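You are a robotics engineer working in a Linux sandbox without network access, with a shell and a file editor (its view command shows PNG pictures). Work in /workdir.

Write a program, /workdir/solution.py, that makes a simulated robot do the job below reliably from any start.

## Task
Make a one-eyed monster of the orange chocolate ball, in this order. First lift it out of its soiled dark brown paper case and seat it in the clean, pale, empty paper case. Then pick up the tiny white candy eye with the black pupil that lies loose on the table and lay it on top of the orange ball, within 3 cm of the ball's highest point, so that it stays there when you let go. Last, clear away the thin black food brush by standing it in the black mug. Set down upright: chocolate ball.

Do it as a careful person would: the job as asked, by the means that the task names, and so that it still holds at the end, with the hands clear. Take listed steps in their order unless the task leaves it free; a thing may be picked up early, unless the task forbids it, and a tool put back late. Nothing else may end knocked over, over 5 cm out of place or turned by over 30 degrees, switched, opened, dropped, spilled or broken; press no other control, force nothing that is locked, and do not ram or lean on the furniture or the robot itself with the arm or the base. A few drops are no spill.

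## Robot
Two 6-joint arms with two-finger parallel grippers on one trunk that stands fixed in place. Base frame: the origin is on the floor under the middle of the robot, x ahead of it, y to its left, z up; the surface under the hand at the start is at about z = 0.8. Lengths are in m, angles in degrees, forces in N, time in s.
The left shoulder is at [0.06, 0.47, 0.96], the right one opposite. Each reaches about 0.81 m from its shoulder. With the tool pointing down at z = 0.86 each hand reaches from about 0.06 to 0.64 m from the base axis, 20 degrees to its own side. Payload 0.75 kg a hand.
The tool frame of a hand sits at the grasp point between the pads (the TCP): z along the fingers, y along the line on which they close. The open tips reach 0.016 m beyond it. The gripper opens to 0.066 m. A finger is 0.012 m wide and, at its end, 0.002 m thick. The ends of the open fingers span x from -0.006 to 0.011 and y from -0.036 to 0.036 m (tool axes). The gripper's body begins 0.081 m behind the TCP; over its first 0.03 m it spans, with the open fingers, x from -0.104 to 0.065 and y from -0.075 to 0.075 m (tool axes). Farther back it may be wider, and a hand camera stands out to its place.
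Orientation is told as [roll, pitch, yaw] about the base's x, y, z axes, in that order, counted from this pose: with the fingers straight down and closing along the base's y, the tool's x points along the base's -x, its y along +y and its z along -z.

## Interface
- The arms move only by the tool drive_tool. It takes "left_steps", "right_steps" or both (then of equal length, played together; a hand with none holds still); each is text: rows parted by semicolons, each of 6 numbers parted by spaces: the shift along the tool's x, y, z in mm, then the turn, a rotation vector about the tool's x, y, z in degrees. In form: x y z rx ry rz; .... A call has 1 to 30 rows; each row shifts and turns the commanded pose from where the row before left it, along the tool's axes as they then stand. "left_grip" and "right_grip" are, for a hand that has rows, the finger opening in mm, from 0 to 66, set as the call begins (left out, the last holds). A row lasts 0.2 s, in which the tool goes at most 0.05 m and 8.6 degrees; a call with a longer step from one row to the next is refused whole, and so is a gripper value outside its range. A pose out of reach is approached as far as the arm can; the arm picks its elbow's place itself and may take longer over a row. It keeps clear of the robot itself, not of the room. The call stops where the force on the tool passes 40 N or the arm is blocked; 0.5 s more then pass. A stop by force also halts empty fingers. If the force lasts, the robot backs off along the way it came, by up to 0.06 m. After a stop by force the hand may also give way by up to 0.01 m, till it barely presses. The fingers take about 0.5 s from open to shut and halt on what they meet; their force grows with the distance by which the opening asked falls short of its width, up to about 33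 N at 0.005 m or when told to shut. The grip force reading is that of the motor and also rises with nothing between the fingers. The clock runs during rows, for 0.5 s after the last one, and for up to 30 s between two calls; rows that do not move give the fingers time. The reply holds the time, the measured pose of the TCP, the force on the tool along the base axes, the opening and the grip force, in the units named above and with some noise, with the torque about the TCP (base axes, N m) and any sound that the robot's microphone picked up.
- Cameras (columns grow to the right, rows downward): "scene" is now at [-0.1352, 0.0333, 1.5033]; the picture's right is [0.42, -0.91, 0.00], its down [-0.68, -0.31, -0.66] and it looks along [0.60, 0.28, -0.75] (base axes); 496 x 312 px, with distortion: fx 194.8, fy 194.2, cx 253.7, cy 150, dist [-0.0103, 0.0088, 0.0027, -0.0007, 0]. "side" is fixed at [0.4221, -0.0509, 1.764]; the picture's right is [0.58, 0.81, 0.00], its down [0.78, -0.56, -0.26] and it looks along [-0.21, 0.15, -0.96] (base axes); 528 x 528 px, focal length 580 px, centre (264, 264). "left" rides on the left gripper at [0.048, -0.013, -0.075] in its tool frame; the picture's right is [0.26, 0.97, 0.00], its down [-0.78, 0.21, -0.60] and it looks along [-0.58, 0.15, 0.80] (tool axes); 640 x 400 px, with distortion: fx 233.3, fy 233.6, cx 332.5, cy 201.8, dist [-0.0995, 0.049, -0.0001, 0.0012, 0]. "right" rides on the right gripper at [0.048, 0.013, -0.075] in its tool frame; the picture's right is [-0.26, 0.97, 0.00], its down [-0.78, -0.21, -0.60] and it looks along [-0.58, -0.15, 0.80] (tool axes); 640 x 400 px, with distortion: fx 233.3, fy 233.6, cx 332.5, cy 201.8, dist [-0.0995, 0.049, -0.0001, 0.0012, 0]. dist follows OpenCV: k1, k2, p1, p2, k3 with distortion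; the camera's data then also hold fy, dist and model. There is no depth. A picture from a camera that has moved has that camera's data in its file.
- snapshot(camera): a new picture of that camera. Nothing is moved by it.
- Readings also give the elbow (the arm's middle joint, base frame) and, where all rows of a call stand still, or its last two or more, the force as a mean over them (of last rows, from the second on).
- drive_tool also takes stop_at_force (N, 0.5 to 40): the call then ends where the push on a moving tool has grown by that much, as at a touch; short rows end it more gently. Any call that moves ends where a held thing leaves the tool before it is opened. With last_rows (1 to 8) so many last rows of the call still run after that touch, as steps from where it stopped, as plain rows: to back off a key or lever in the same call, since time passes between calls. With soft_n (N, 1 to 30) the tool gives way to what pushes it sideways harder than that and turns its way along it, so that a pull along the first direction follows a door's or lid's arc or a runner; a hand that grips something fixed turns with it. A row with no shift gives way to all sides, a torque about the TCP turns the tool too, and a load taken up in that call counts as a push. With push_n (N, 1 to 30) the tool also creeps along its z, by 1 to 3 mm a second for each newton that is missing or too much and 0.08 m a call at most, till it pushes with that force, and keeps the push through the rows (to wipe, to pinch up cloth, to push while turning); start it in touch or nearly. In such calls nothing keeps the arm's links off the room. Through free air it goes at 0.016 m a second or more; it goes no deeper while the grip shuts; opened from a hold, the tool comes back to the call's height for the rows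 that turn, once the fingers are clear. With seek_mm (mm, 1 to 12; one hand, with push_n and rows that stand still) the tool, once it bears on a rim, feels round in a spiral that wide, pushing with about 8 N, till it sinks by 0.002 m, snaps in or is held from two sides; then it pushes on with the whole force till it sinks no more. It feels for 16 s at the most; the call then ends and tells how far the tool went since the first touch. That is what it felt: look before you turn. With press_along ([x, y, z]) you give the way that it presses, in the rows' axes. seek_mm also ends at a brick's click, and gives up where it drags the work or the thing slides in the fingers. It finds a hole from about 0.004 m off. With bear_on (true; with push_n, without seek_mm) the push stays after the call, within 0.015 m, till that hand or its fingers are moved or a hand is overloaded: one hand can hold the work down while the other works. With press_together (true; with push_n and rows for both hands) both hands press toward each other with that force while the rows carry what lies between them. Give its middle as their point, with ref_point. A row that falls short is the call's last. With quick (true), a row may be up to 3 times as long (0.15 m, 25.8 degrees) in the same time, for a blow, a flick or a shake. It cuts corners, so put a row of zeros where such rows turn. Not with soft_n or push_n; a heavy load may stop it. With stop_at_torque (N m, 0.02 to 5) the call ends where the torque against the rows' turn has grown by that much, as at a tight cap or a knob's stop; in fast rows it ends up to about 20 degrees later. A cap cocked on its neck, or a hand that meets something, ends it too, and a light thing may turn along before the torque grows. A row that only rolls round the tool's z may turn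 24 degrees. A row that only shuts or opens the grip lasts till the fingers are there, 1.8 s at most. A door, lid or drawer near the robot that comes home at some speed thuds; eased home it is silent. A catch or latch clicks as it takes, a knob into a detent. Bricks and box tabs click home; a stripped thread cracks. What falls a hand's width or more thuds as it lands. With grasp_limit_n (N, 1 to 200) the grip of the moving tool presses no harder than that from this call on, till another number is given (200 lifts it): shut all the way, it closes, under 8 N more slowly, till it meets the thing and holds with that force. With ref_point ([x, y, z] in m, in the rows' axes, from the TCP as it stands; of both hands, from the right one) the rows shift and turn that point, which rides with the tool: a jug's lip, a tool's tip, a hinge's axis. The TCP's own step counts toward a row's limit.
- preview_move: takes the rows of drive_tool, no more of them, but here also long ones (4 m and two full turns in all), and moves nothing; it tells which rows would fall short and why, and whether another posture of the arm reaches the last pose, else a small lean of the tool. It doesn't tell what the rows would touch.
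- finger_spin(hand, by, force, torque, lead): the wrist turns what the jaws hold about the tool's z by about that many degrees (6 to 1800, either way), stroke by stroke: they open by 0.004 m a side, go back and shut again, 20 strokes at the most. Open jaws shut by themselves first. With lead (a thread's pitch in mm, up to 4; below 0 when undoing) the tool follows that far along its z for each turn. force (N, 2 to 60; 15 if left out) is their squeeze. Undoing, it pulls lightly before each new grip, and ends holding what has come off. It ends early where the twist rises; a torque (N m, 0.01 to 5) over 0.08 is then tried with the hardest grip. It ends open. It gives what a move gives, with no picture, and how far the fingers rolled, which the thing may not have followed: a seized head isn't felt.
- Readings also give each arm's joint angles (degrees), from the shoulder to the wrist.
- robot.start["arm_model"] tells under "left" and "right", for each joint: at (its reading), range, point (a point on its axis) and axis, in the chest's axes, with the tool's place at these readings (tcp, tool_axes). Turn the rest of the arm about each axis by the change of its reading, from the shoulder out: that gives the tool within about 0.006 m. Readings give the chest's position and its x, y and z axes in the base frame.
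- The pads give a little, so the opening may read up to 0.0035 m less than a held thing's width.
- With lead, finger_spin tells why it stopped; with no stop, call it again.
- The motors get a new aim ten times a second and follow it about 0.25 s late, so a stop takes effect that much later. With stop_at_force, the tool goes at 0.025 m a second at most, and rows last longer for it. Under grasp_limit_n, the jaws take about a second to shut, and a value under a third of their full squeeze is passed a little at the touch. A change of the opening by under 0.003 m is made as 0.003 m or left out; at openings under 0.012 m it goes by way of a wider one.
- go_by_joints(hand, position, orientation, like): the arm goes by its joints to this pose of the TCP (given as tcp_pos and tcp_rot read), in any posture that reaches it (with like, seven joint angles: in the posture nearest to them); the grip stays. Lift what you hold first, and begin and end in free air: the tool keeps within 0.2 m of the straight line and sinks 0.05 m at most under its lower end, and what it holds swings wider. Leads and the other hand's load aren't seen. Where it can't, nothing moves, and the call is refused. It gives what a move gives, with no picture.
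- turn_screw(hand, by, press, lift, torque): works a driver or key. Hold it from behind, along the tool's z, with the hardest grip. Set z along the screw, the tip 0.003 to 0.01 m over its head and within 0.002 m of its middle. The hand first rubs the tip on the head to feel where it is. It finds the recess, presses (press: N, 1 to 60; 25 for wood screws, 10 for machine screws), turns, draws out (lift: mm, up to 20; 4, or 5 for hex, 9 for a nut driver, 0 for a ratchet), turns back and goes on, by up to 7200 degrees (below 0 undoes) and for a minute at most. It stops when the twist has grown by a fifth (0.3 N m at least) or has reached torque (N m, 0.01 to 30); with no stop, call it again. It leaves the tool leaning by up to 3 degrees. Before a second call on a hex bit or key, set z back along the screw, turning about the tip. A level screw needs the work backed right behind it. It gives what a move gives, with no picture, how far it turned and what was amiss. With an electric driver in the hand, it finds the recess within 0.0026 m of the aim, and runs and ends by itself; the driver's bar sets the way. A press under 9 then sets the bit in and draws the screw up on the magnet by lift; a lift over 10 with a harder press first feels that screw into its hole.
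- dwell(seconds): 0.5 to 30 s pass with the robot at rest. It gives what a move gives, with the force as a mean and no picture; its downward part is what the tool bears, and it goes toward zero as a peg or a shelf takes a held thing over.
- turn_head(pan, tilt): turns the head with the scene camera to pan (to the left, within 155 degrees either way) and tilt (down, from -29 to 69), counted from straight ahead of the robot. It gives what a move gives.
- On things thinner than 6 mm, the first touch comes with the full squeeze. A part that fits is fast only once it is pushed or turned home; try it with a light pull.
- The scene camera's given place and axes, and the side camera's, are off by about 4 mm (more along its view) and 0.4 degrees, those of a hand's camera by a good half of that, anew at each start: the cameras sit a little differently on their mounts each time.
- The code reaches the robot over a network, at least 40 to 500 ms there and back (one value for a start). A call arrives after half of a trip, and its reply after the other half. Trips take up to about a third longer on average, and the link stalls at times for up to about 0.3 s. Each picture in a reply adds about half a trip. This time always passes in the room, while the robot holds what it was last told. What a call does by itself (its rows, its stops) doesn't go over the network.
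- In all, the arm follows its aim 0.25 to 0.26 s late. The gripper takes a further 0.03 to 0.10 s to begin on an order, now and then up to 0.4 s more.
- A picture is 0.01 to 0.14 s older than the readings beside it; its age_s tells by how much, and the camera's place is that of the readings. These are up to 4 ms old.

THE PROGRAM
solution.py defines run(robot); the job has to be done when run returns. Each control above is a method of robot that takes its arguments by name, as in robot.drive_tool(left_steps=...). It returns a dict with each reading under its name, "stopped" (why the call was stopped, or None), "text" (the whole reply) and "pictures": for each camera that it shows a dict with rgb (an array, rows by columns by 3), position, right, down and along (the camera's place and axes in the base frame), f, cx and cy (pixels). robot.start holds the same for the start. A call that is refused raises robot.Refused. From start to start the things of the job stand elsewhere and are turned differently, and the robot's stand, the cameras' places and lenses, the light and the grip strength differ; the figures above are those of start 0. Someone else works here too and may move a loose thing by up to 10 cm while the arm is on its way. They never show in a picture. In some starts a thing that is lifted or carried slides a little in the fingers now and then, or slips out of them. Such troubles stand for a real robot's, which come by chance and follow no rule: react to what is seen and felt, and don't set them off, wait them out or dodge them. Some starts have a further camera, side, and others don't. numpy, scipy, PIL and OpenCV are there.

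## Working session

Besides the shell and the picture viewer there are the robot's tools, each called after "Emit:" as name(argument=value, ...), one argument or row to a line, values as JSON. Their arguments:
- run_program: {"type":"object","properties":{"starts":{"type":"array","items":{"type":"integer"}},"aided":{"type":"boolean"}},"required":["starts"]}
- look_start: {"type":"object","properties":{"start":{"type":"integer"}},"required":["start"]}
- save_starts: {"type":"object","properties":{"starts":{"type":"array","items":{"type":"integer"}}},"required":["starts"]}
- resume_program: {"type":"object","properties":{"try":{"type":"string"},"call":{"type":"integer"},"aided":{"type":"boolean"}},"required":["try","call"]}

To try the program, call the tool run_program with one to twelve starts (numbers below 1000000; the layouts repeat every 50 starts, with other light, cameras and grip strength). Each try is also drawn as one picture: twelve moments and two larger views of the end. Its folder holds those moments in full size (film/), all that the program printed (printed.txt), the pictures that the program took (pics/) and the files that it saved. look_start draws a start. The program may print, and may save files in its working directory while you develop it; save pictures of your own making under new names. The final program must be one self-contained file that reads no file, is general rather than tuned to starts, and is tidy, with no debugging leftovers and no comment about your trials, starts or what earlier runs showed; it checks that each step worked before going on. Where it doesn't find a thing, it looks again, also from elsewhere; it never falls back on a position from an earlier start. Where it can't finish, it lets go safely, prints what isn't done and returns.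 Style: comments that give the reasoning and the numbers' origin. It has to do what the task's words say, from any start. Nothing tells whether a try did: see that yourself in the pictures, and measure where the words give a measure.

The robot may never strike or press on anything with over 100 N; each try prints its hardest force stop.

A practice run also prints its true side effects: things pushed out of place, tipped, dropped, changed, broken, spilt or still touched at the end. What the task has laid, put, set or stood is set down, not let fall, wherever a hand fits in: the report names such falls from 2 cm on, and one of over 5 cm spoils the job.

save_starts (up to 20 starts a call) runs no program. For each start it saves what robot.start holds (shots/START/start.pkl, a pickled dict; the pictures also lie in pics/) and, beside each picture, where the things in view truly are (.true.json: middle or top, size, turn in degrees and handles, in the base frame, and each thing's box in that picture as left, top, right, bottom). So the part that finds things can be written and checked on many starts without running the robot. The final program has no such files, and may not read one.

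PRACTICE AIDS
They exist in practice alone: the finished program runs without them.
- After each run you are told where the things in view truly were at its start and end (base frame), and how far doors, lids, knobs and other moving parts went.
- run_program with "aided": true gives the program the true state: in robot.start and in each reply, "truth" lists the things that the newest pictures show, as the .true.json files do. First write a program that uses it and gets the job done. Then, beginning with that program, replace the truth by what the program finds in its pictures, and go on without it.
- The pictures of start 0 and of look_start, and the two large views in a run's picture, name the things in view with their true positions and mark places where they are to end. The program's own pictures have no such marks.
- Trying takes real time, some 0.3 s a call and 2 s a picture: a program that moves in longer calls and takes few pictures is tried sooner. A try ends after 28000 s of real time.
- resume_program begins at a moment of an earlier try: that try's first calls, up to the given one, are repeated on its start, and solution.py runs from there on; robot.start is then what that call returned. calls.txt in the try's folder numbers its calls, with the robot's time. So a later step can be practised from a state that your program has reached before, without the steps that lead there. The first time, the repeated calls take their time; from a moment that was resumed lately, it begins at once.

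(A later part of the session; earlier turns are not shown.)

```bash
cd /workdir && cat src/g_room.py src/h_work.py
```

```text
# ---------------------------------------------------------------- keeping clear

def hand_points(opening):
    """Points on the gripper's skin, from its tips in tool axes, at most 25 mm apart."""
    fingers = finger_corners(opening, (0.0, 0.006, 0.013, 0.022, 0.035, 0.055, 0.08)).reshape(-1, 3)
    # The body's stated box, continued back to the wrist, and the camera that stands out from it.
    box = itertools.product(np.linspace(-0.104, 0.065, 8), np.linspace(-0.075, 0.075, 7),
                            (-0.081, -0.105, -0.13, -0.155))
    camera = itertools.product((0.048, 0.065), (-0.035, 0.0, 0.035), (-0.068,))
    return np.vstack([fingers, np.array(list(box) + list(camera)) - TIP])


def stand_off(tip, tool):
    """Where a hand waits and looks before it goes to tip: drawn back till it is above the mug."""
    return tip - tool[:, 2] * max(0.07, (SAFE_Z - tip[2]) / -tool[2, 2])


def approach(tip, tool):
    """The poses that a grasp passes through: on the way in, at the thing, and lifting it."""
    far = stand_off(tip, tool)
    return [(place, tool) for place in (far, (far + tip) / 2, tip, tip + 0.045 * UP)]


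class Room:
    """Where the things were last seen, and how near a hand comes to them."""

    # Each thing as upright posts under its noted place: their radius, and a padding all round.
    SHAPES = {"ball": (0, BALL_R), "soiled case": (CASE_R + 0.001, 0), "mug": (MUG_R, 0),
              "clean case": (CASE_R + 0.001, 0), "eye": (EYE_R, 0), "brush": (0, 0.004),
              "standing brush": (0.065, 0)}

    def __init__(self):
        self.at = {}                        # by name: a middle, or the two ends of the brush
        self.lost = {}                      # by name: where to begin the search
        self.front = ZONE[0]                # x of the table's front edge
        self.seat = None                    # the case that the ball is known to sit in
        self.handle = np.ones(36, bool)     # the directions in which the mug's handle may lie

    def note(self, name, place):
        if name == "mug" and (name not in self.at or apart(place, self.at[name]) > MOVED):
            self.handle[:] = True
        self.at[name] = place
        self.lost.pop(name, None)
        if name == "ball" and self.seat:
            self.at[self.seat] = at_height(place, CASE_Z)

    def lose(self, name):
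        self.lost[name] = middle_of(self.at.pop(name))
        return Trouble("the %s isn't where it was" % name)

    def on_spot(self, place):
        """The things that stand on one spot, as the ball and its case do."""
        return [name for name, spot in self.at.items() if apart(spot, place) < 0.015]

    def posts(self, without):
        """Rows of x, y, top, radius, padding."""
        posts = [(*spot, *self.SHAPES[name]) for name, place in self.at.items() if name not in without
                 for spot in (np.linspace(*place, 24) if name == "brush" else [place])]
        if "mug" in self.at:
            posts += [(*spot[:2], TABLE + 0.066, 0, 0.02)
                      for spot in self.at["mug"] + 0.058 * circle(36)[self.handle]]
        return np.array(posts).reshape(-1, 5)

    def clearance(self, tip, tool, points, without=()):
        """The least gap between these points of a hand and the room, less what they may be off.

        That is 2 mm at the fingertips and grows by 3 degrees' worth with the distance from them.
        The last 15 mm of the fingers may come down on the table.
        """
        far = np.linalg.norm(points * [1, 0, 1], axis=1)
        x, y, z = (tip + points @ tool.T).T
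        gaps = np.minimum(np.where(far > 0.015, z - TABLE, 1),
                          np.maximum(BACK_X - x, z - BACK_Z))
        posts = self.posts(without)
        if len(posts):
            aside = np.hypot(x[:, None] - posts[:, 0], y[:, None] - posts[:, 1]) - posts[:, 3]
            above = z[:, None] - posts[:, 2]
            outside = np.hypot(np.maximum(aside, 0), np.maximum(above, 0))
            depth = np.minimum(np.maximum(aside, above), 0)
            gaps = np.minimum(gaps, (outside + depth - posts[:, 4]).min(1))
        return (gaps - 0.002 - 0.05 * far).min()

    def merit(self, arm, poses, points, without=()):
        """How well an arm can take all these poses: 1 with room to spare, -9 not at all.

        Enough to spare is 8 mm from the things and 8 degrees from the joints' limits. An elbow
        bent by under 45 degrees costs a little: friction then reads as nearly the 40 N of a stop.
        """
        merit, bend = 1.0, np.radians(45)
        for tip, tool in poses:
            q = arm.joints(tip, tool)
            if q is None:
                return -9.0
            gap = self.clearance(tip, tool, points, without)
            if gap < -0.002:    # margins and all, the gripper's body is smaller than its box
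                return -9.0
            merit = min(merit, arm.leeway(q) / np.radians(8), gap / 0.008)
            bend = min(bend, q[2] - arm.chain.straight)
        return merit - (45 - np.degrees(bend)) / 80

    def best_yaw(self, arm, place, lean, grasp, mm, without=()):
        """(merit, tool axes) of the best way to turn a hand for a grasp at this lean and opening.

        grasp gives the fingertips' place for the thing's place and the tool axes.
        """
        points, without = hand_points(mm / 1000), self.on_spot(place) + list(without)
        tools = {turn: attitude(arm.bearing(place) + np.radians(turn), lean) for turn in range(-60, 61, 10)}
        return best((self.merit(arm, approach(grasp(place, tool), tool), points, without)
                     - abs(turn) / 500, tool) for turn, tool in tools.items())


# ---------------------------------------------------------------- moving, looking and holding

# Fingertip poses of the left hand (x, y, z, yaw, lean in degrees) from which its camera covers
# its half of the zone; the right hand's are mirrored. They differ enough to tell the joints'
# errors apart, and keep 65 mm above the mug, since the arm isn't calibrated yet.
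SURVEY = [(0.30, 0.35, 1.00, 0, -12), (0.28, 0.15, 0.99, -20, -15), (0.35, 0.15, 1.00, 5, -6),
          (0.41, 0.21, 0.98, -20, 0), (0.42, 0.13, 0.97, -50, 25), (0.36, 0.27, 0.96, 10, 25),
          (0.46, 0.35, 0.97, -65, 5)]
PARK = (0.30, 0.45, 1.05, 0, 0)
MIRROR_Y = 0.05     # the middle of the things

FINDERS = {"mug": find_mugs, "ball": find_balls, "clean case": find_cases, "eye": find_pupils,
           "brush": find_brushes}

# What a hand holds, and the pose and the openings (held, in m, and open, in mm) of its grasp.
Hold = collections.namedtuple("Hold", "arm name place tip tool width mm")


def posture(arm, x, y, z, yaw, lean):
    return arm.joints(np.array([x, MIRROR_Y + arm.sign * (y - MIRROR_Y), z]),
                      attitude(np.radians(arm.sign * yaw), np.radians(lean)))


class Worker:
    """Both arms and the head, with what they know of the room."""

    def __init__(self, robot):
        self.robot, self.room, self.hold, self.troubled = robot, Room(), None, False
        self.arms = [Arm(robot, "right"), Arm(robot, "left")]
        self.head_shift = np.zeros(3)       # the head camera's true place less its stated one

    # ------------------------------------------------------------ getting about

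    def travel(self, arm, goal, pace=0.035):
        """Go by the joints, pace a row, with the arm raised at the shoulder no more than needed."""
        points = np.vstack([hand_points(arm.opening), arm.load])

        def gap(q):
            return self.room.clearance(*arm.pose(q), points)

        def raised(q, height):
            tip = arm.pose(q)[0]
            return q - np.eye(6)[1] * max(height - tip[2], 0) / apart(tip, arm.chain.shoulder)

        if gap(goal) < -0.005:
            raise Trouble("there is no room for the %s hand" % arm.side)
        for _ in range(7):      # out of a case or the mug the only way is up
            if gap(arm.q) < 0:
                arm.rise(0.02)
        enough = min(0.02, gap(arm.q), gap(goal)) - 0.002
        # A load is kept low, so that a slip is a short fall; else the way leads over anything.
        lowest = min(arm.pose()[0][2], arm.pose(goal)[0][2]) if self.hold else SAFE_Z
        for height in np.arange(lowest, 1.2, 0.012):
            marks = np.array([arm.q] + [raised(q, height) for q in np.linspace(arm.q, goal, 7)] + [goal])
            gone = np.r_[0, np.cumsum(np.abs(np.diff(marks, axis=0) * LEVERS).max(1))]
            stops = np.linspace(0, gone[-1], int(gone[-1] / pace) + 2)[1:]
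            path = np.column_stack([np.interp(stops, gone, joint) for joint in marks.T])
            if all(arm.leeway(q) > -np.radians(3.5) and gap(q) >= enough for q in path):
                return arm.follow(path)
        raise Trouble("the %s arm finds no free way" % arm.side)

    def park(self, arm):
        if np.abs(posture(arm, *PARK) - arm.q).max() > np.radians(5):
            self.travel(arm, posture(arm, *PARK))

    def hover(self, arm, tip, tool, pace=0.035):
        """Bring one hand to a pose in free air, with the other out of its way."""
        self.park(self.arms[arm is self.arms[0]])
        goal = arm.joints(tip, tool)
        if goal is None:
            raise Trouble("the %s arm doesn't reach" % arm.side)
        self.travel(arm, goal, pace)

    # ------------------------------------------------------------ looking

    def survey(self):
        """Calibrate on a round of pictures of the table, and find the things in them."""
        room, views = self.room, []
        for arm in self.arms:
            arm.jump(posture(arm, *PARK))
        for arm in self.arms:
            own = []
            for pose in SURVEY:
                self.travel(arm, posture(arm, *pose))
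                own.append(arm.look())
            self.park(arm)
            calibrate_mount(arm, own)
            views += own
        left = calibrate_joints(self.arms, views)
        print("# cal", left)  # DEV
        self.robot.turn_head(pan=5, tilt=52)
        head = self.head_view()
        room.front, room.seat = table_front(head), "soiled case"
        for name in FINDERS:
            room.lost[name] = np.array([0.36, MIRROR_Y, TABLE])
            sights = [(*sight, view) for view in views for sight in self.find(name, view)]
            if sights:
                # What merely looks like the thing from one side isn't seen there from the others.
                _, agreed = best((sum(s[0] for s in group), group) for group in (
                    [s for s in sights if apart(middle_of(s[1]), middle_of(place)) < MOVED]
                    for _, place, _ in sights))
                for _, place, view in sorted(agreed, key=lambda sight: sight[0]):
                    self.note(name, place, view)
                print("# found", name, len(agreed), len(sights), 1000 * room.at[name].ravel())  # DEV
        shifts = [room.at[name] - place for name in ("ball", "clean case", "mug") if name in room.at
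                  for _, place in self.find(name, head, around(room.at[name], 0.03))[:1]]
        self.head_shift = np.median(shifts, 0) * [1, 1, 0] if shifts else np.zeros(3)
        print("# head", 1000 * np.array(shifts).ravel(), room.front)  # DEV

    def find(self, name, view, zone=ZONE):
        """A finder's sights, less those beyond the table's edge and those in the mug's mouth."""
        sights = []
        for score, place in FINDERS[name](view, zone):
            middle = middle_of(place)
            mouth = view.on_level(view.pixels(middle), MUG_Z)
            if middle[0] > self.room.front - 0.012 and (
                    name == "mug" or apart(mouth, self.room.at.get("mug", np.inf)) > MUG_R):
                sights.append((score, place))
        return sights

    def note(self, name, place, view):
        self.room.note(name, place)
        if name == "mug":
            self.room.handle &= handle_places(place, view)

    def head_view(self):
        view = View(self.robot.snapshot(camera="scene")["pictures"]["scene"])
        view.place += self.head_shift
        for arm in self.arms:
            arm.mask_links(view)
        return view

    def sight(self, name, view):
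        """Where a view shows a thing that may have been moved by 10 cm, or None."""
        before = self.room.at[name]
        places = [place for _, place in self.find(name, view, around(middle_of(before), 0.14))]
        if name == "eye" and not places:
            places = [place for _, place in find_pupils(view, around(before, MOVED), wary=False)]
        print("# sight", name, [1000 * (place - before).ravel() for place in places])  # DEV
        # A part of the brush doesn't always tell which end is which.
        either_way = places + [place[::-1] for place in places if name == "brush"]
        return ([place for place in either_way if apart(place, before) < MOVED] + places + [None])[0]

    def measure(self, name, view):
        """Note where a view shows a thing that should be in it. If it has moved, plans are void."""
        before, place = self.room.at[name], self.sight(name, view)
        if place is None:
            raise self.room.lose(name)
        self.note(name, place, view)
        if apart(place, before) > MOVED:
            raise Trouble("the %s has moved" % name)
        return place

    def watch_mug(self):
        """The mug is tall enough to be in a hand's way, so the head checks on it where it can."""
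        view, mug = self.head_view(), self.room.at["mug"]
        place, contrast = self.sight("mug", view), mug_contrast(view, mug)
        print("# mug contrast", contrast)  # DEV
        # In place its foot has a contrast of 0.7 or more, 40 mm off one of 0.5 or less.
        if contrast < 0.55 or (place is not None and 2 * MOVED < apart(place, mug) and not contrast > 0.7):
            self.room.note("mug", mug if place is None else place)
            raise self.room.lose("mug")

    def view_of(self, spot, distance=0.25, turns=(0, -30, 30)):
        """A picture with a spot in the band that the fingers leave free, 7 degrees off their line."""
        options = []
        for arm, lean, turn in itertools.product([self.hold.arm] if self.hold else self.arms,
                                                 (10, 25, 40), turns):
            tool = attitude(arm.bearing(spot) + np.radians(turn), np.radians(lean))
            tip = spot - tool @ (distance * np.array([-0.12, 0, 0.99]) + arm.lens_place)
            merit = self.room.merit(arm, [(tip, tool)], np.vstack([hand_points(0.066), arm.load]))
            options.append((merit - lean / 100 - abs(turn) / 500 - apart(tip, arm.pose()[0]) / 3,
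                            arm, tip, tool))
        merit, arm, tip, tool = best(options)
        if merit < -5:
            return None
        self.hover(arm, tip, tool)
        return arm.look()

    def search(self, name):
        """Look over the zone for a lost thing, outward from where it was last known to be."""
        hint = at_height(self.room.lost[name], MUG_Z if name == "mug" else TABLE)
        # The free band covers 0.12 by 0.3 m of the table; each place comes into several pictures.
        spots = level_grid(np.add(ZONE, [0.04, 0, 0.06, 0]), hint[2], 0.08)[:, ::2].reshape(-1, 3)
        for spot in [hint] + sorted(spots, key=lambda spot: apart(spot, hint)):
            view = self.view_of(spot)
            sights = self.find(name, view) if view else []
            print("# search", name, 1000 * spot, [(score, 1000 * place.ravel()) for score, place in sights])  # DEV
            if sights:
                self.note(name, sights[0][1], view)
                return True
        return False

    # ------------------------------------------------------------ holding

    def pick_up(self, arm, name, newtons, widths, load):
        """Shut the open jaws on a thing; load is its outline, from the tips in tool axes."""
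        mm = arm.mm
        arm.grip(0, newtons)
        print("# grip", name, arm.opening, arm.squeeze)  # DEV
        if not widths[0] < arm.opening < widths[1]:
            arm.grip(mm)
            arm.rise(0.045)
            raise self.room.lose(name)
        self.hold = Hold(arm, name, self.room.at.pop(name), *arm.pose(), arm.opening, mm)
        arm.load = load

    def still_held(self):
        return self.hold.arm.opening > 0.6 * self.hold.width

    def check_hold(self):
        if not self.still_held():
            raise Trouble("the %s has slipped out" % self.hold.name)

    def let_go(self, place):
        """Open the jaws, note where the thing should now be, and draw the hand back."""
        hold, arm = self.hold, self.hold.arm
        arm.grip(hold.mm)
        if arm.opening < hold.mm / 1000 - 0.0018:
            # The gripper may leave out a change of under 3 mm. A firmer grip makes the change larger.
            arm.grip(0, arm.squeeze + 8)
            arm.grip(hold.mm)
        if arm.opening < hold.mm / 1000 - 0.0018:
            raise Trouble("the fingers don't open")
        self.hold, arm.load = None, np.empty((0, 3))
        if place is not None:
            self.room.note(hold.name, place)
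        arm.rise(0.045)

    def put_back(self):
        """Set the held thing down where it was taken, or next to there if that place is taken."""
        hold, arm = self.hold, self.hold.arm
        points = np.vstack([hand_points(hold.mm / 1000), arm.load])
        points = points[(hold.tip + points @ hold.tool.T)[:, 2] > TABLE + 0.012]
        own = [name for name in self.room.on_spot(hold.place) if "case" in name and hold.name == "ball"]
        for shift in np.vstack([np.zeros(3), 0.05 * circle(8), 0.09 * circle(12)]):
            tip = hold.tip + shift
            poses = [(tip, hold.tool), (tip + 0.045 * UP, hold.tool)]
            on_table = np.min(hold.place[..., 0]) + shift[0] > self.room.front + 0.02 * shift.any()
            if on_table and self.room.merit(arm, poses, points, () if shift.any() else own) > -5:
                break
        if apart(arm.pose()[0], tip) > 0.005:
            self.hover(arm, tip + 0.045 * UP, hold.tool, pace=0.02)
        self.check_hold()
        arm.lower(tip + 0.004 * UP, hold.tool, 0.016)    # it may have slid down in the fingers
        self.let_go(hold.place + shift)

    def recover(self):
        """After trouble: put back what is held, and get both hands clear."""
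        if self.hold:
            arm = self.hold.arm
            arm.send([arm.aim] * 3)     # time for the jaws to shut if they are empty
            if self.still_held():
                self.put_back()
            else:
                self.room.lost[self.hold.name] = arm.pose()[0]
                self.let_go(None)
        for arm in self.arms:
            if arm.pose()[0][2] < TABLE + 0.04:
                arm.rise(0.045)
            self.park(arm)
            arm.jump(posture(arm, *PARK))
```

```bash
cd /workdir && cat src/i_job.py src/z_dev.py
```

```text
# ---------------------------------------------------------------- the job

AJAR = 24           # mm; the opening for the eye and the brush leaves 7 mm of play on either side
BRUSH_GRIP = 0.035  # from its upper end: the fingers then stay 20 mm above the mug's rim
BRUSH_LEAN = np.radians(22)     # in the mug, where it then has 17 mm of play all round


def ball_grasp(ball, tool):
    """The tips reach 6.5 mm past the ball's middle; any deeper, they would meet the case's wall."""
    return ball + tool @ [-0.001, 0, 0.0065]


def flat_grasp(base, tool):
    """The tips' lowest corners are level with a flat thing's base, just short of its middle."""
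    return base - np.sign(-tool[2, 0]) * TIP_HALF * tool[:, 0] * [0.5, 0.5, 1]


class Job(Worker):
    """The three steps. Each has a check that goes by a fresh picture."""

    def plan_transfer(self, start, end, grasp, mm, name):
        """The arm, the lean and the two tool axes for taking a thing from start to end.

        The same lean at both ends keeps the thing upright; a small one leaves the hand more room.
        """
        options = []
        for arm, lean in itertools.product(self.arms, np.radians(range(10, 60, 5))):
            pick, put = (self.room.best_yaw(arm, place, lean, grasp, mm, [name]) for place in (start, end))
            options.append((min(pick[0], put[0]) - 0.6 * lean, arm, lean, pick[1], put[1]))
        merit, arm, lean, pick, put = best(options)
        print("# plan", name, arm.side, np.degrees(lean), merit)  # DEV
        if merit < -5:
            raise Trouble("neither hand can take the %s to its place" % name)
        return arm, lean, pick, put

    def inspect(self, arm, name, tip, tool, mm):
        """Measure a thing from where the hand stands off before it goes to tip."""
        self.hover(arm, stand_off(tip, tool), tool)
        if arm.mm != mm:
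            arm.grip(mm)
        place = self.measure(name, arm.look())
        self.watch_mug()
        return place

    def deliver(self, name, go_to, find):
        """Take the held thing to another, and follow if that has been moved meanwhile.

        go_to brings the hand to the noted place and returns the tool axes for it; find gives
        the place that the hand's camera shows there, or None.
        """
        room, hold = self.room, self.hold
        for _ in range(4):
            before = room.at[name]
            tool = go_to(before)
            self.check_hold()
            place = find(before)
            if place is not None and apart(place, before) < MOVED:
                return place, tool
            if place is None:
                place = self.sight(name, self.head_view())
            if place is None:       # the arm may hide it from the head
                self.hover(hold.arm, hold.tip + 0.045 * UP, hold.tool, pace=0.02)
                place = self.sight(name, self.head_view())
            if place is None:
                raise room.lose(name)
            room.note(name, place)
        raise room.lose(name)

    # ------------------------------------------------------------ the ball

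    def move_ball(self):
        room = self.room
        seat = at_height(room.at["clean case"], BALL_Z)
        arm, lean, pick, put = self.plan_transfer(room.at["ball"], seat, ball_grasp, FULL_OPEN, "ball")
        self.inspect(arm, "clean case", ball_grasp(seat, put), put, FULL_OPEN)
        ball = self.inspect(arm, "ball", ball_grasp(room.at["ball"], pick), pick, FULL_OPEN)
        # 20 mm higher the jaws have 4 mm of play, and the ball's size gives its distance to 1 mm.
        arm.slide(ball_grasp(ball, pick) + 0.02 * UP, pick, within=0.0015)
        tip = ball_grasp(self.measure("ball", arm.look()), pick)
        arm.slide(tip + 0.018 * UP, pick, within=0.001)
        arm.slide(tip, pick, step=0.004, free=False)
        print("# miss", 1000 * (tip - arm.pose()[0]) @ pick)  # DEV
        arm.look()  # DEV
        if np.linalg.norm(tip - arm.pose()[0]) > 0.005:
            raise Trouble("the fingers haven't got round the ball")
        self.pick_up(arm, "ball", BALL_SQUEEZE, (0.058, 0.0655), np.empty((0, 3)))
        room.seat = None
        arm.rise(0.044)

        def in_hand(view):
            """The ball's middle from the tips in tool axes; it may slide down between them."""
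            tip, tool = arm.pose()
            way, share = fit_ball(view, tip - 0.005 * tool[:, 2] - view.place)
            held = (view.place + way - tip) @ tool
            if share < 0.3 or np.linalg.norm(held) > 0.02:
                raise Trouble("the ball isn't between the fingers")
            view.hide(view.place + way, BALL_R)
            print("# in hand", 1000 * held, arm.opening, arm.squeeze)  # DEV
            arm.load = held + BALL_R * np.vstack([-UP, 0.7 * (circle(8) - UP), circle(8)]) @ tool
            return held

        def go_to(case):
            # The ball is carried low, 14 mm above the rims, so that a slip is a short fall.
            _, tool = room.best_yaw(arm, at_height(case, BALL_Z), lean, ball_grasp, FULL_OPEN)
            self.hover(arm, at_height(case, BALL_Z + 0.042) - tool @ in_hand(arm.look()), tool, pace=0.025)
            return tool

        def find(case):
            view = arm.look()
            in_hand(view)
            rhythm, place = find_pleats(view, case)
            print("# pleats", rhythm, 1000 * (place - case))  # DEV
            # Half a rim is good to 3 mm; within that, the earlier look at all of it counts.
            return None if rhythm < PLEATED else case if apart(place, case) < 0.003 else place

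        case, put = self.deliver("clean case", go_to, find)
        room.note("clean case", case)
        seat = at_height(case, BALL_Z)
        arm.slide(seat + 0.025 * UP - put @ in_hand(arm.look()), put, within=0.0015)
        if not arm.lower(seat - put @ in_hand(arm.look()), put):
            raise Trouble("the ball meets nothing to rest on")
        view = arm.look()
        view.hide(seat, BALL_R)
        print("# pleats", find_pleats(view, case))  # DEV
        if find_pleats(view, case)[0] < PLEATED:
            raise room.lose("clean case")
        self.let_go(seat)

    def ball_is_seated(self):
        room = self.room
        if room.seat != "clean case" and "clean case" in room.on_spot(room.at["ball"]):
            view = self.view_of(room.at["ball"], 0.18)
            ball = self.measure("ball", view)
            view.hide(ball, BALL_R)
            rhythm, case = find_pleats(view, ball)
            print("# seated", rhythm, 1000 * (case - ball), ball[2])  # DEV
            # The case leaves the ball 4 mm of play; on its wall the ball would lie higher.
            if rhythm < PLEATED or apart(case, ball) > 0.008:
                raise room.lose("clean case")
            room.seat = "clean case"
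        return room.seat == "clean case"

    # ------------------------------------------------------------ the eye

    def place_eye(self):
        room = self.room
        eye = at_height(room.at["eye"], TABLE)
        arm, lean, pick, _ = self.plan_transfer(eye, room.at["ball"] + BALL_R * UP, flat_grasp, AJAR, "eye")
        eye = at_height(self.inspect(arm, "eye", flat_grasp(eye, pick), pick, AJAR), TABLE)
        arm.slide(flat_grasp(eye, pick) + 0.012 * UP, pick, within=0.0015)
        eye = at_height(self.measure("eye", arm.look()), TABLE)
        for _ in range(3):
            tip = flat_grasp(eye, pick)
            arm.slide(tip + 0.008 * UP, pick, within=0.0015)
            if not arm.lower(tip, pick):
                raise Trouble("the fingers don't meet the table")
            # The touch tells the table's height as this arm reads it, and so the eye's distance.
            floor = eye[2] + arm.pose()[0][2] - tip[2]
            pupils = find_pupils(arm.look(), around(eye, MOVED), floor + EYE_H, wary=False)
            if not pupils:
                raise room.lose("eye")
            eye = at_height(pupils[0][1], floor)
            miss = (flat_grasp(eye, pick) - arm.pose()[0]) @ pick
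            print("# eye miss", 1000 * miss, 1000 * floor, pupils[0][0])  # DEV
            # The tips are 9.7 mm long; across, the jaws centre the eye by themselves.
            if abs(miss[0]) < 0.002 and abs(miss[1]) < 0.004:
                break
            arm.rise(0.008)
        held = (eye - arm.pose()[0]) @ arm.pose()[1] * [1, 0, 1]
        self.pick_up(arm, "eye", EYE_SQUEEZE, (0.0075, 0.012), held[None])
        arm.rise(0.02)
        self.check_hold()

        def go_to(ball):
            top = ball + BALL_R * UP
            _, tool = room.best_yaw(arm, top, lean, flat_grasp, AJAR)
            self.hover(arm, top + 0.018 * UP - tool @ held, tool, pace=0.02)
            return tool

        ball, put = self.deliver("ball", go_to, lambda _: self.sight("ball", arm.look()))
        arm.slide(ball + (BALL_R + 0.01) * UP - put @ held, put, step=0.008, within=0.0012)
        room.note("ball", ball)
        ball = self.measure("ball", arm.look())
        # Fingers that touch the ball would rock it as they open, and it would throw the eye off
        # as it rocks back. So they stop 2 mm short, twice what the ball's height may be off.
        tip = ball + (BALL_R + 0.002) * UP - put @ held
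        if arm.lower(tip, put, 0) or arm.pose()[0][2] < tip[2] - 0.001:
            arm.slide(at_height(tip, arm.pose()[0][2] + 0.002), put, within=0.001)
        self.check_hold()
        print("# release", 1000 * (arm.pose()[0] - tip))  # DEV
        arm.look()  # DEV
        self.let_go(ball + (BALL_R + EYE_H) * UP)

    def eye_is_on_ball(self):
        room = self.room
        if "eye" not in room.on_spot(room.at["ball"]):
            return False
        for turns in ((0, -30, 30), (-45, 45)):
            view = self.view_of(room.at["ball"], 0.2, turns)
            top = self.measure("ball", view) + BALL_R * UP
            # The task allows 30 mm, but over 15 mm off the slope would be too steep to trust.
            pupils = find_pupils(view, around(top, 0.018), top[2] + EYE_H, wary=False)
            print("# eye on ball", [(score, 1000 * (place - top)) for score, place in pupils])  # DEV
            if pupils:
                return True
        raise room.lose("eye")

    # ------------------------------------------------------------ the brush

    def plan_standing(self, arm, ends, mug):
        """(merit, tip, tool) at which a brush, given by its ends in the hand, stands in the mug."""
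        way = unit(ends[1] - ends[0])
        pitch = np.arctan2(way[0], way[2])
        points, options = hand_points(AJAR / 1000), []
        for turn in range(-180, 180, 15):
            # Leaning from the hand, the brush tips out of the jaws and onto the rim by itself.
            tool = attitude(arm.bearing(mug) + np.radians(turn), pitch - np.sign(pitch) * BRUSH_LEAN)
            down = tool @ way
            foot = at_height(mug + down * (MUG_Z - MUG_FLOOR) / 2 / -down[2], MUG_FLOOR)
            tip = foot - tool @ ends[1]
            poses = [(tip, tool), (tip + 0.115 * UP, tool), (stand_off(tip, tool), tool)]
            options.append((self.room.merit(arm, poses, points, ["brush"]) - abs(turn) / 500, tip, tool))
        return best(options)

    def stow_brush(self):
        room, options = self.room, []

        def grasp(ends, tool):
            return flat_grasp(at_height(ends[0] + BRUSH_GRIP * unit(ends[1] - ends[0]), TABLE), tool)

        # The hand may face along the brush or against it. The bristles belong on top (order 1).
        for arm, order, facing, lean in itertools.product(self.arms, (1, -1), (1, -1), range(0, 50, 10)):
            ends = room.at["brush"][::order]
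            way = facing * (ends[1] - ends[0])
            pick = attitude(np.arctan2(way[1], way[0]), np.radians(facing * lean))
            tip = grasp(ends, pick)
            merit = room.merit(arm, approach(tip, pick), hand_points(AJAR / 1000), ["brush"])
            if merit > -5:
                merit = min(merit, self.plan_standing(arm, (ends - tip) @ pick, room.at["mug"])[0])
                options.append((merit + 0.3 * order + 0.05 * facing - abs(lean - 20) / 200, arm, order, pick, facing, lean))
        if not options or best(options)[0] < -5:
            raise Trouble("neither hand can take the brush to the mug")
        merit, arm, order, pick, facing, lean = best(options)
        print("# plan brush", arm.side, merit, order, facing, lean)  # DEV

        ends = self.inspect(arm, "brush", grasp(room.at["brush"][::order], pick), pick, AJAR)[::order]
        arm.slide(grasp(ends, pick) + 0.012 * UP, pick, within=0.002)
        ends = self.measure("brush", arm.look())[::order]
        if not arm.lower(grasp(ends, pick), pick):
            raise Trouble("the fingers don't meet the table")
        ends = (ends - grasp(ends, pick)) @ pick
        arm.look()  # DEV
        self.pick_up(arm, "brush", BRUSH_SQUEEZE, (0.002, 0.008), np.linspace(*ends, 12))
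        arm.rise(0.03)
        self.check_hold()

        def find(mug):
            return self.sight("mug", self.view_of(mug))

        mug, _ = self.deliver("mug", lambda mug: None, find)
        room.note("mug", mug)
        merit, tip, put = self.plan_standing(arm, ends, mug)
        print("# plan standing", merit)  # DEV
        if merit < -5:
            raise Trouble("this hand can't stand the brush in the mug")
        self.hover(arm, tip + 0.115 * UP, put)
        self.check_hold()
        self.watch_mug()
        arm.slide(tip + 0.015 * UP, put)
        self.check_hold()
        arm.lower(tip, put)
        self.watch_mug()
        self.let_go(None)
        room.at["standing brush"] = mug + 0.04 * UP

    def brush_is_in_mug(self):
        room = self.room
        if "standing brush" not in room.at:
            return False
        for turns in ((0, -30, 30), (-45, 45)):
            view = self.view_of(room.at["mug"], 0.22, turns)
            dark = standing_brush(view, self.measure("mug", view))
            print("# brush in mug", dark)  # DEV
            if dark > 0.42:     # the edges of shadows in an empty mug reach 0.33
                return True
        del room.at["standing brush"]
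        room.lost["brush"] = room.at["mug"]
        raise Trouble("the brush doesn't show in the mug")

    # ------------------------------------------------------------ all of it

    def achieve(self, step, check, needs):
        """Try a step until its check passes; needs names the things whose places it goes by."""
        for attempt in range(8):
            try:
                if self.troubled:
                    self.recover()
                    self.troubled = False
                for name in needs:
                    if name in self.room.lost and not self.search(name):
                        print("The %s is nowhere to be seen." % name)
                        return False
                if check():
                    return True
                step()
            except (Trouble, self.robot.Refused) as trouble:
                print("Trouble:", trouble)
                self.troubled = True
        return False


BALL_SQUEEZE, EYE_SQUEEZE, BRUSH_SQUEEZE = 16, 8, 20
PLEATED = 0.3


def run(robot):
    job = Job(robot)
    job.survey()
    steps = [(job.move_ball, job.ball_is_seated, ("mug", "ball", "clean case")),
             (job.place_eye, job.eye_is_on_ball, ("mug", "ball", "eye")),
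             (job.stow_brush, job.brush_is_in_mug, ("mug", "brush"))]
    for step in steps:
        if not job.achieve(*step):
            print("Not done:", step[0].__name__)
            break
    job.recover()
    robot.snapshot(camera="scene")  # DEV


RESUME = None
EXP = None
JOBS = []
_init = Worker.__init__
def _init2(self, robot):
    _init(self, robot); JOBS.append(self)
Worker.__init__ = _init2
class Done(BaseException): pass
_run = run
def run(robot):
    import pickle, traceback, sys
    log, old, start = [], [], robot.start
    if RESUME:
        start, old = pickle.load(open('/workdir/runs/%s/log.pkl' % RESUME[0], 'rb'))
        old = old[:RESUME[1]]
    class W:
        Refused = robot.Refused
        def __getattr__(s, name):
            def call(**kw):
                if len(log) < len(old):
                    assert old[len(log)][0] == name, (len(log), name, old[len(log)][0])
                    log.append(old[len(log)]); return log[-1][2]
                if EXP and len(log) == len(old) and JOBS:
                    EXP(JOBS.pop()); raise Done
                try:
                    r = getattr(robot, name)(**kw)
                except robot.Refused as e:
                    log.append((name, kw, e.args)); raise
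                log.append((name, kw, r)); return r
            return call
    W.start = start
    np.set_printoptions(precision=2, suppress=True, linewidth=200)
    class Out:
        fresh = True
        def write(s, t):
            if s.fresh and t.strip(): out.write('%3d ' % len(log))
            out.write(t); s.fresh = t.endswith('\n')
        def flush(s): pass
    out = open('out.txt', 'w'); so = sys.stdout; sys.stdout = Out()
    try:
        _run(W())
    except Done:
        pass
    finally:
        sys.stdout = so; out.close()
        pickle.dump((start, log), open('log.pkl', 'wb'))
        print(''.join(l for l in open('out.txt') if l[4:5] != '#')[-700:])
```

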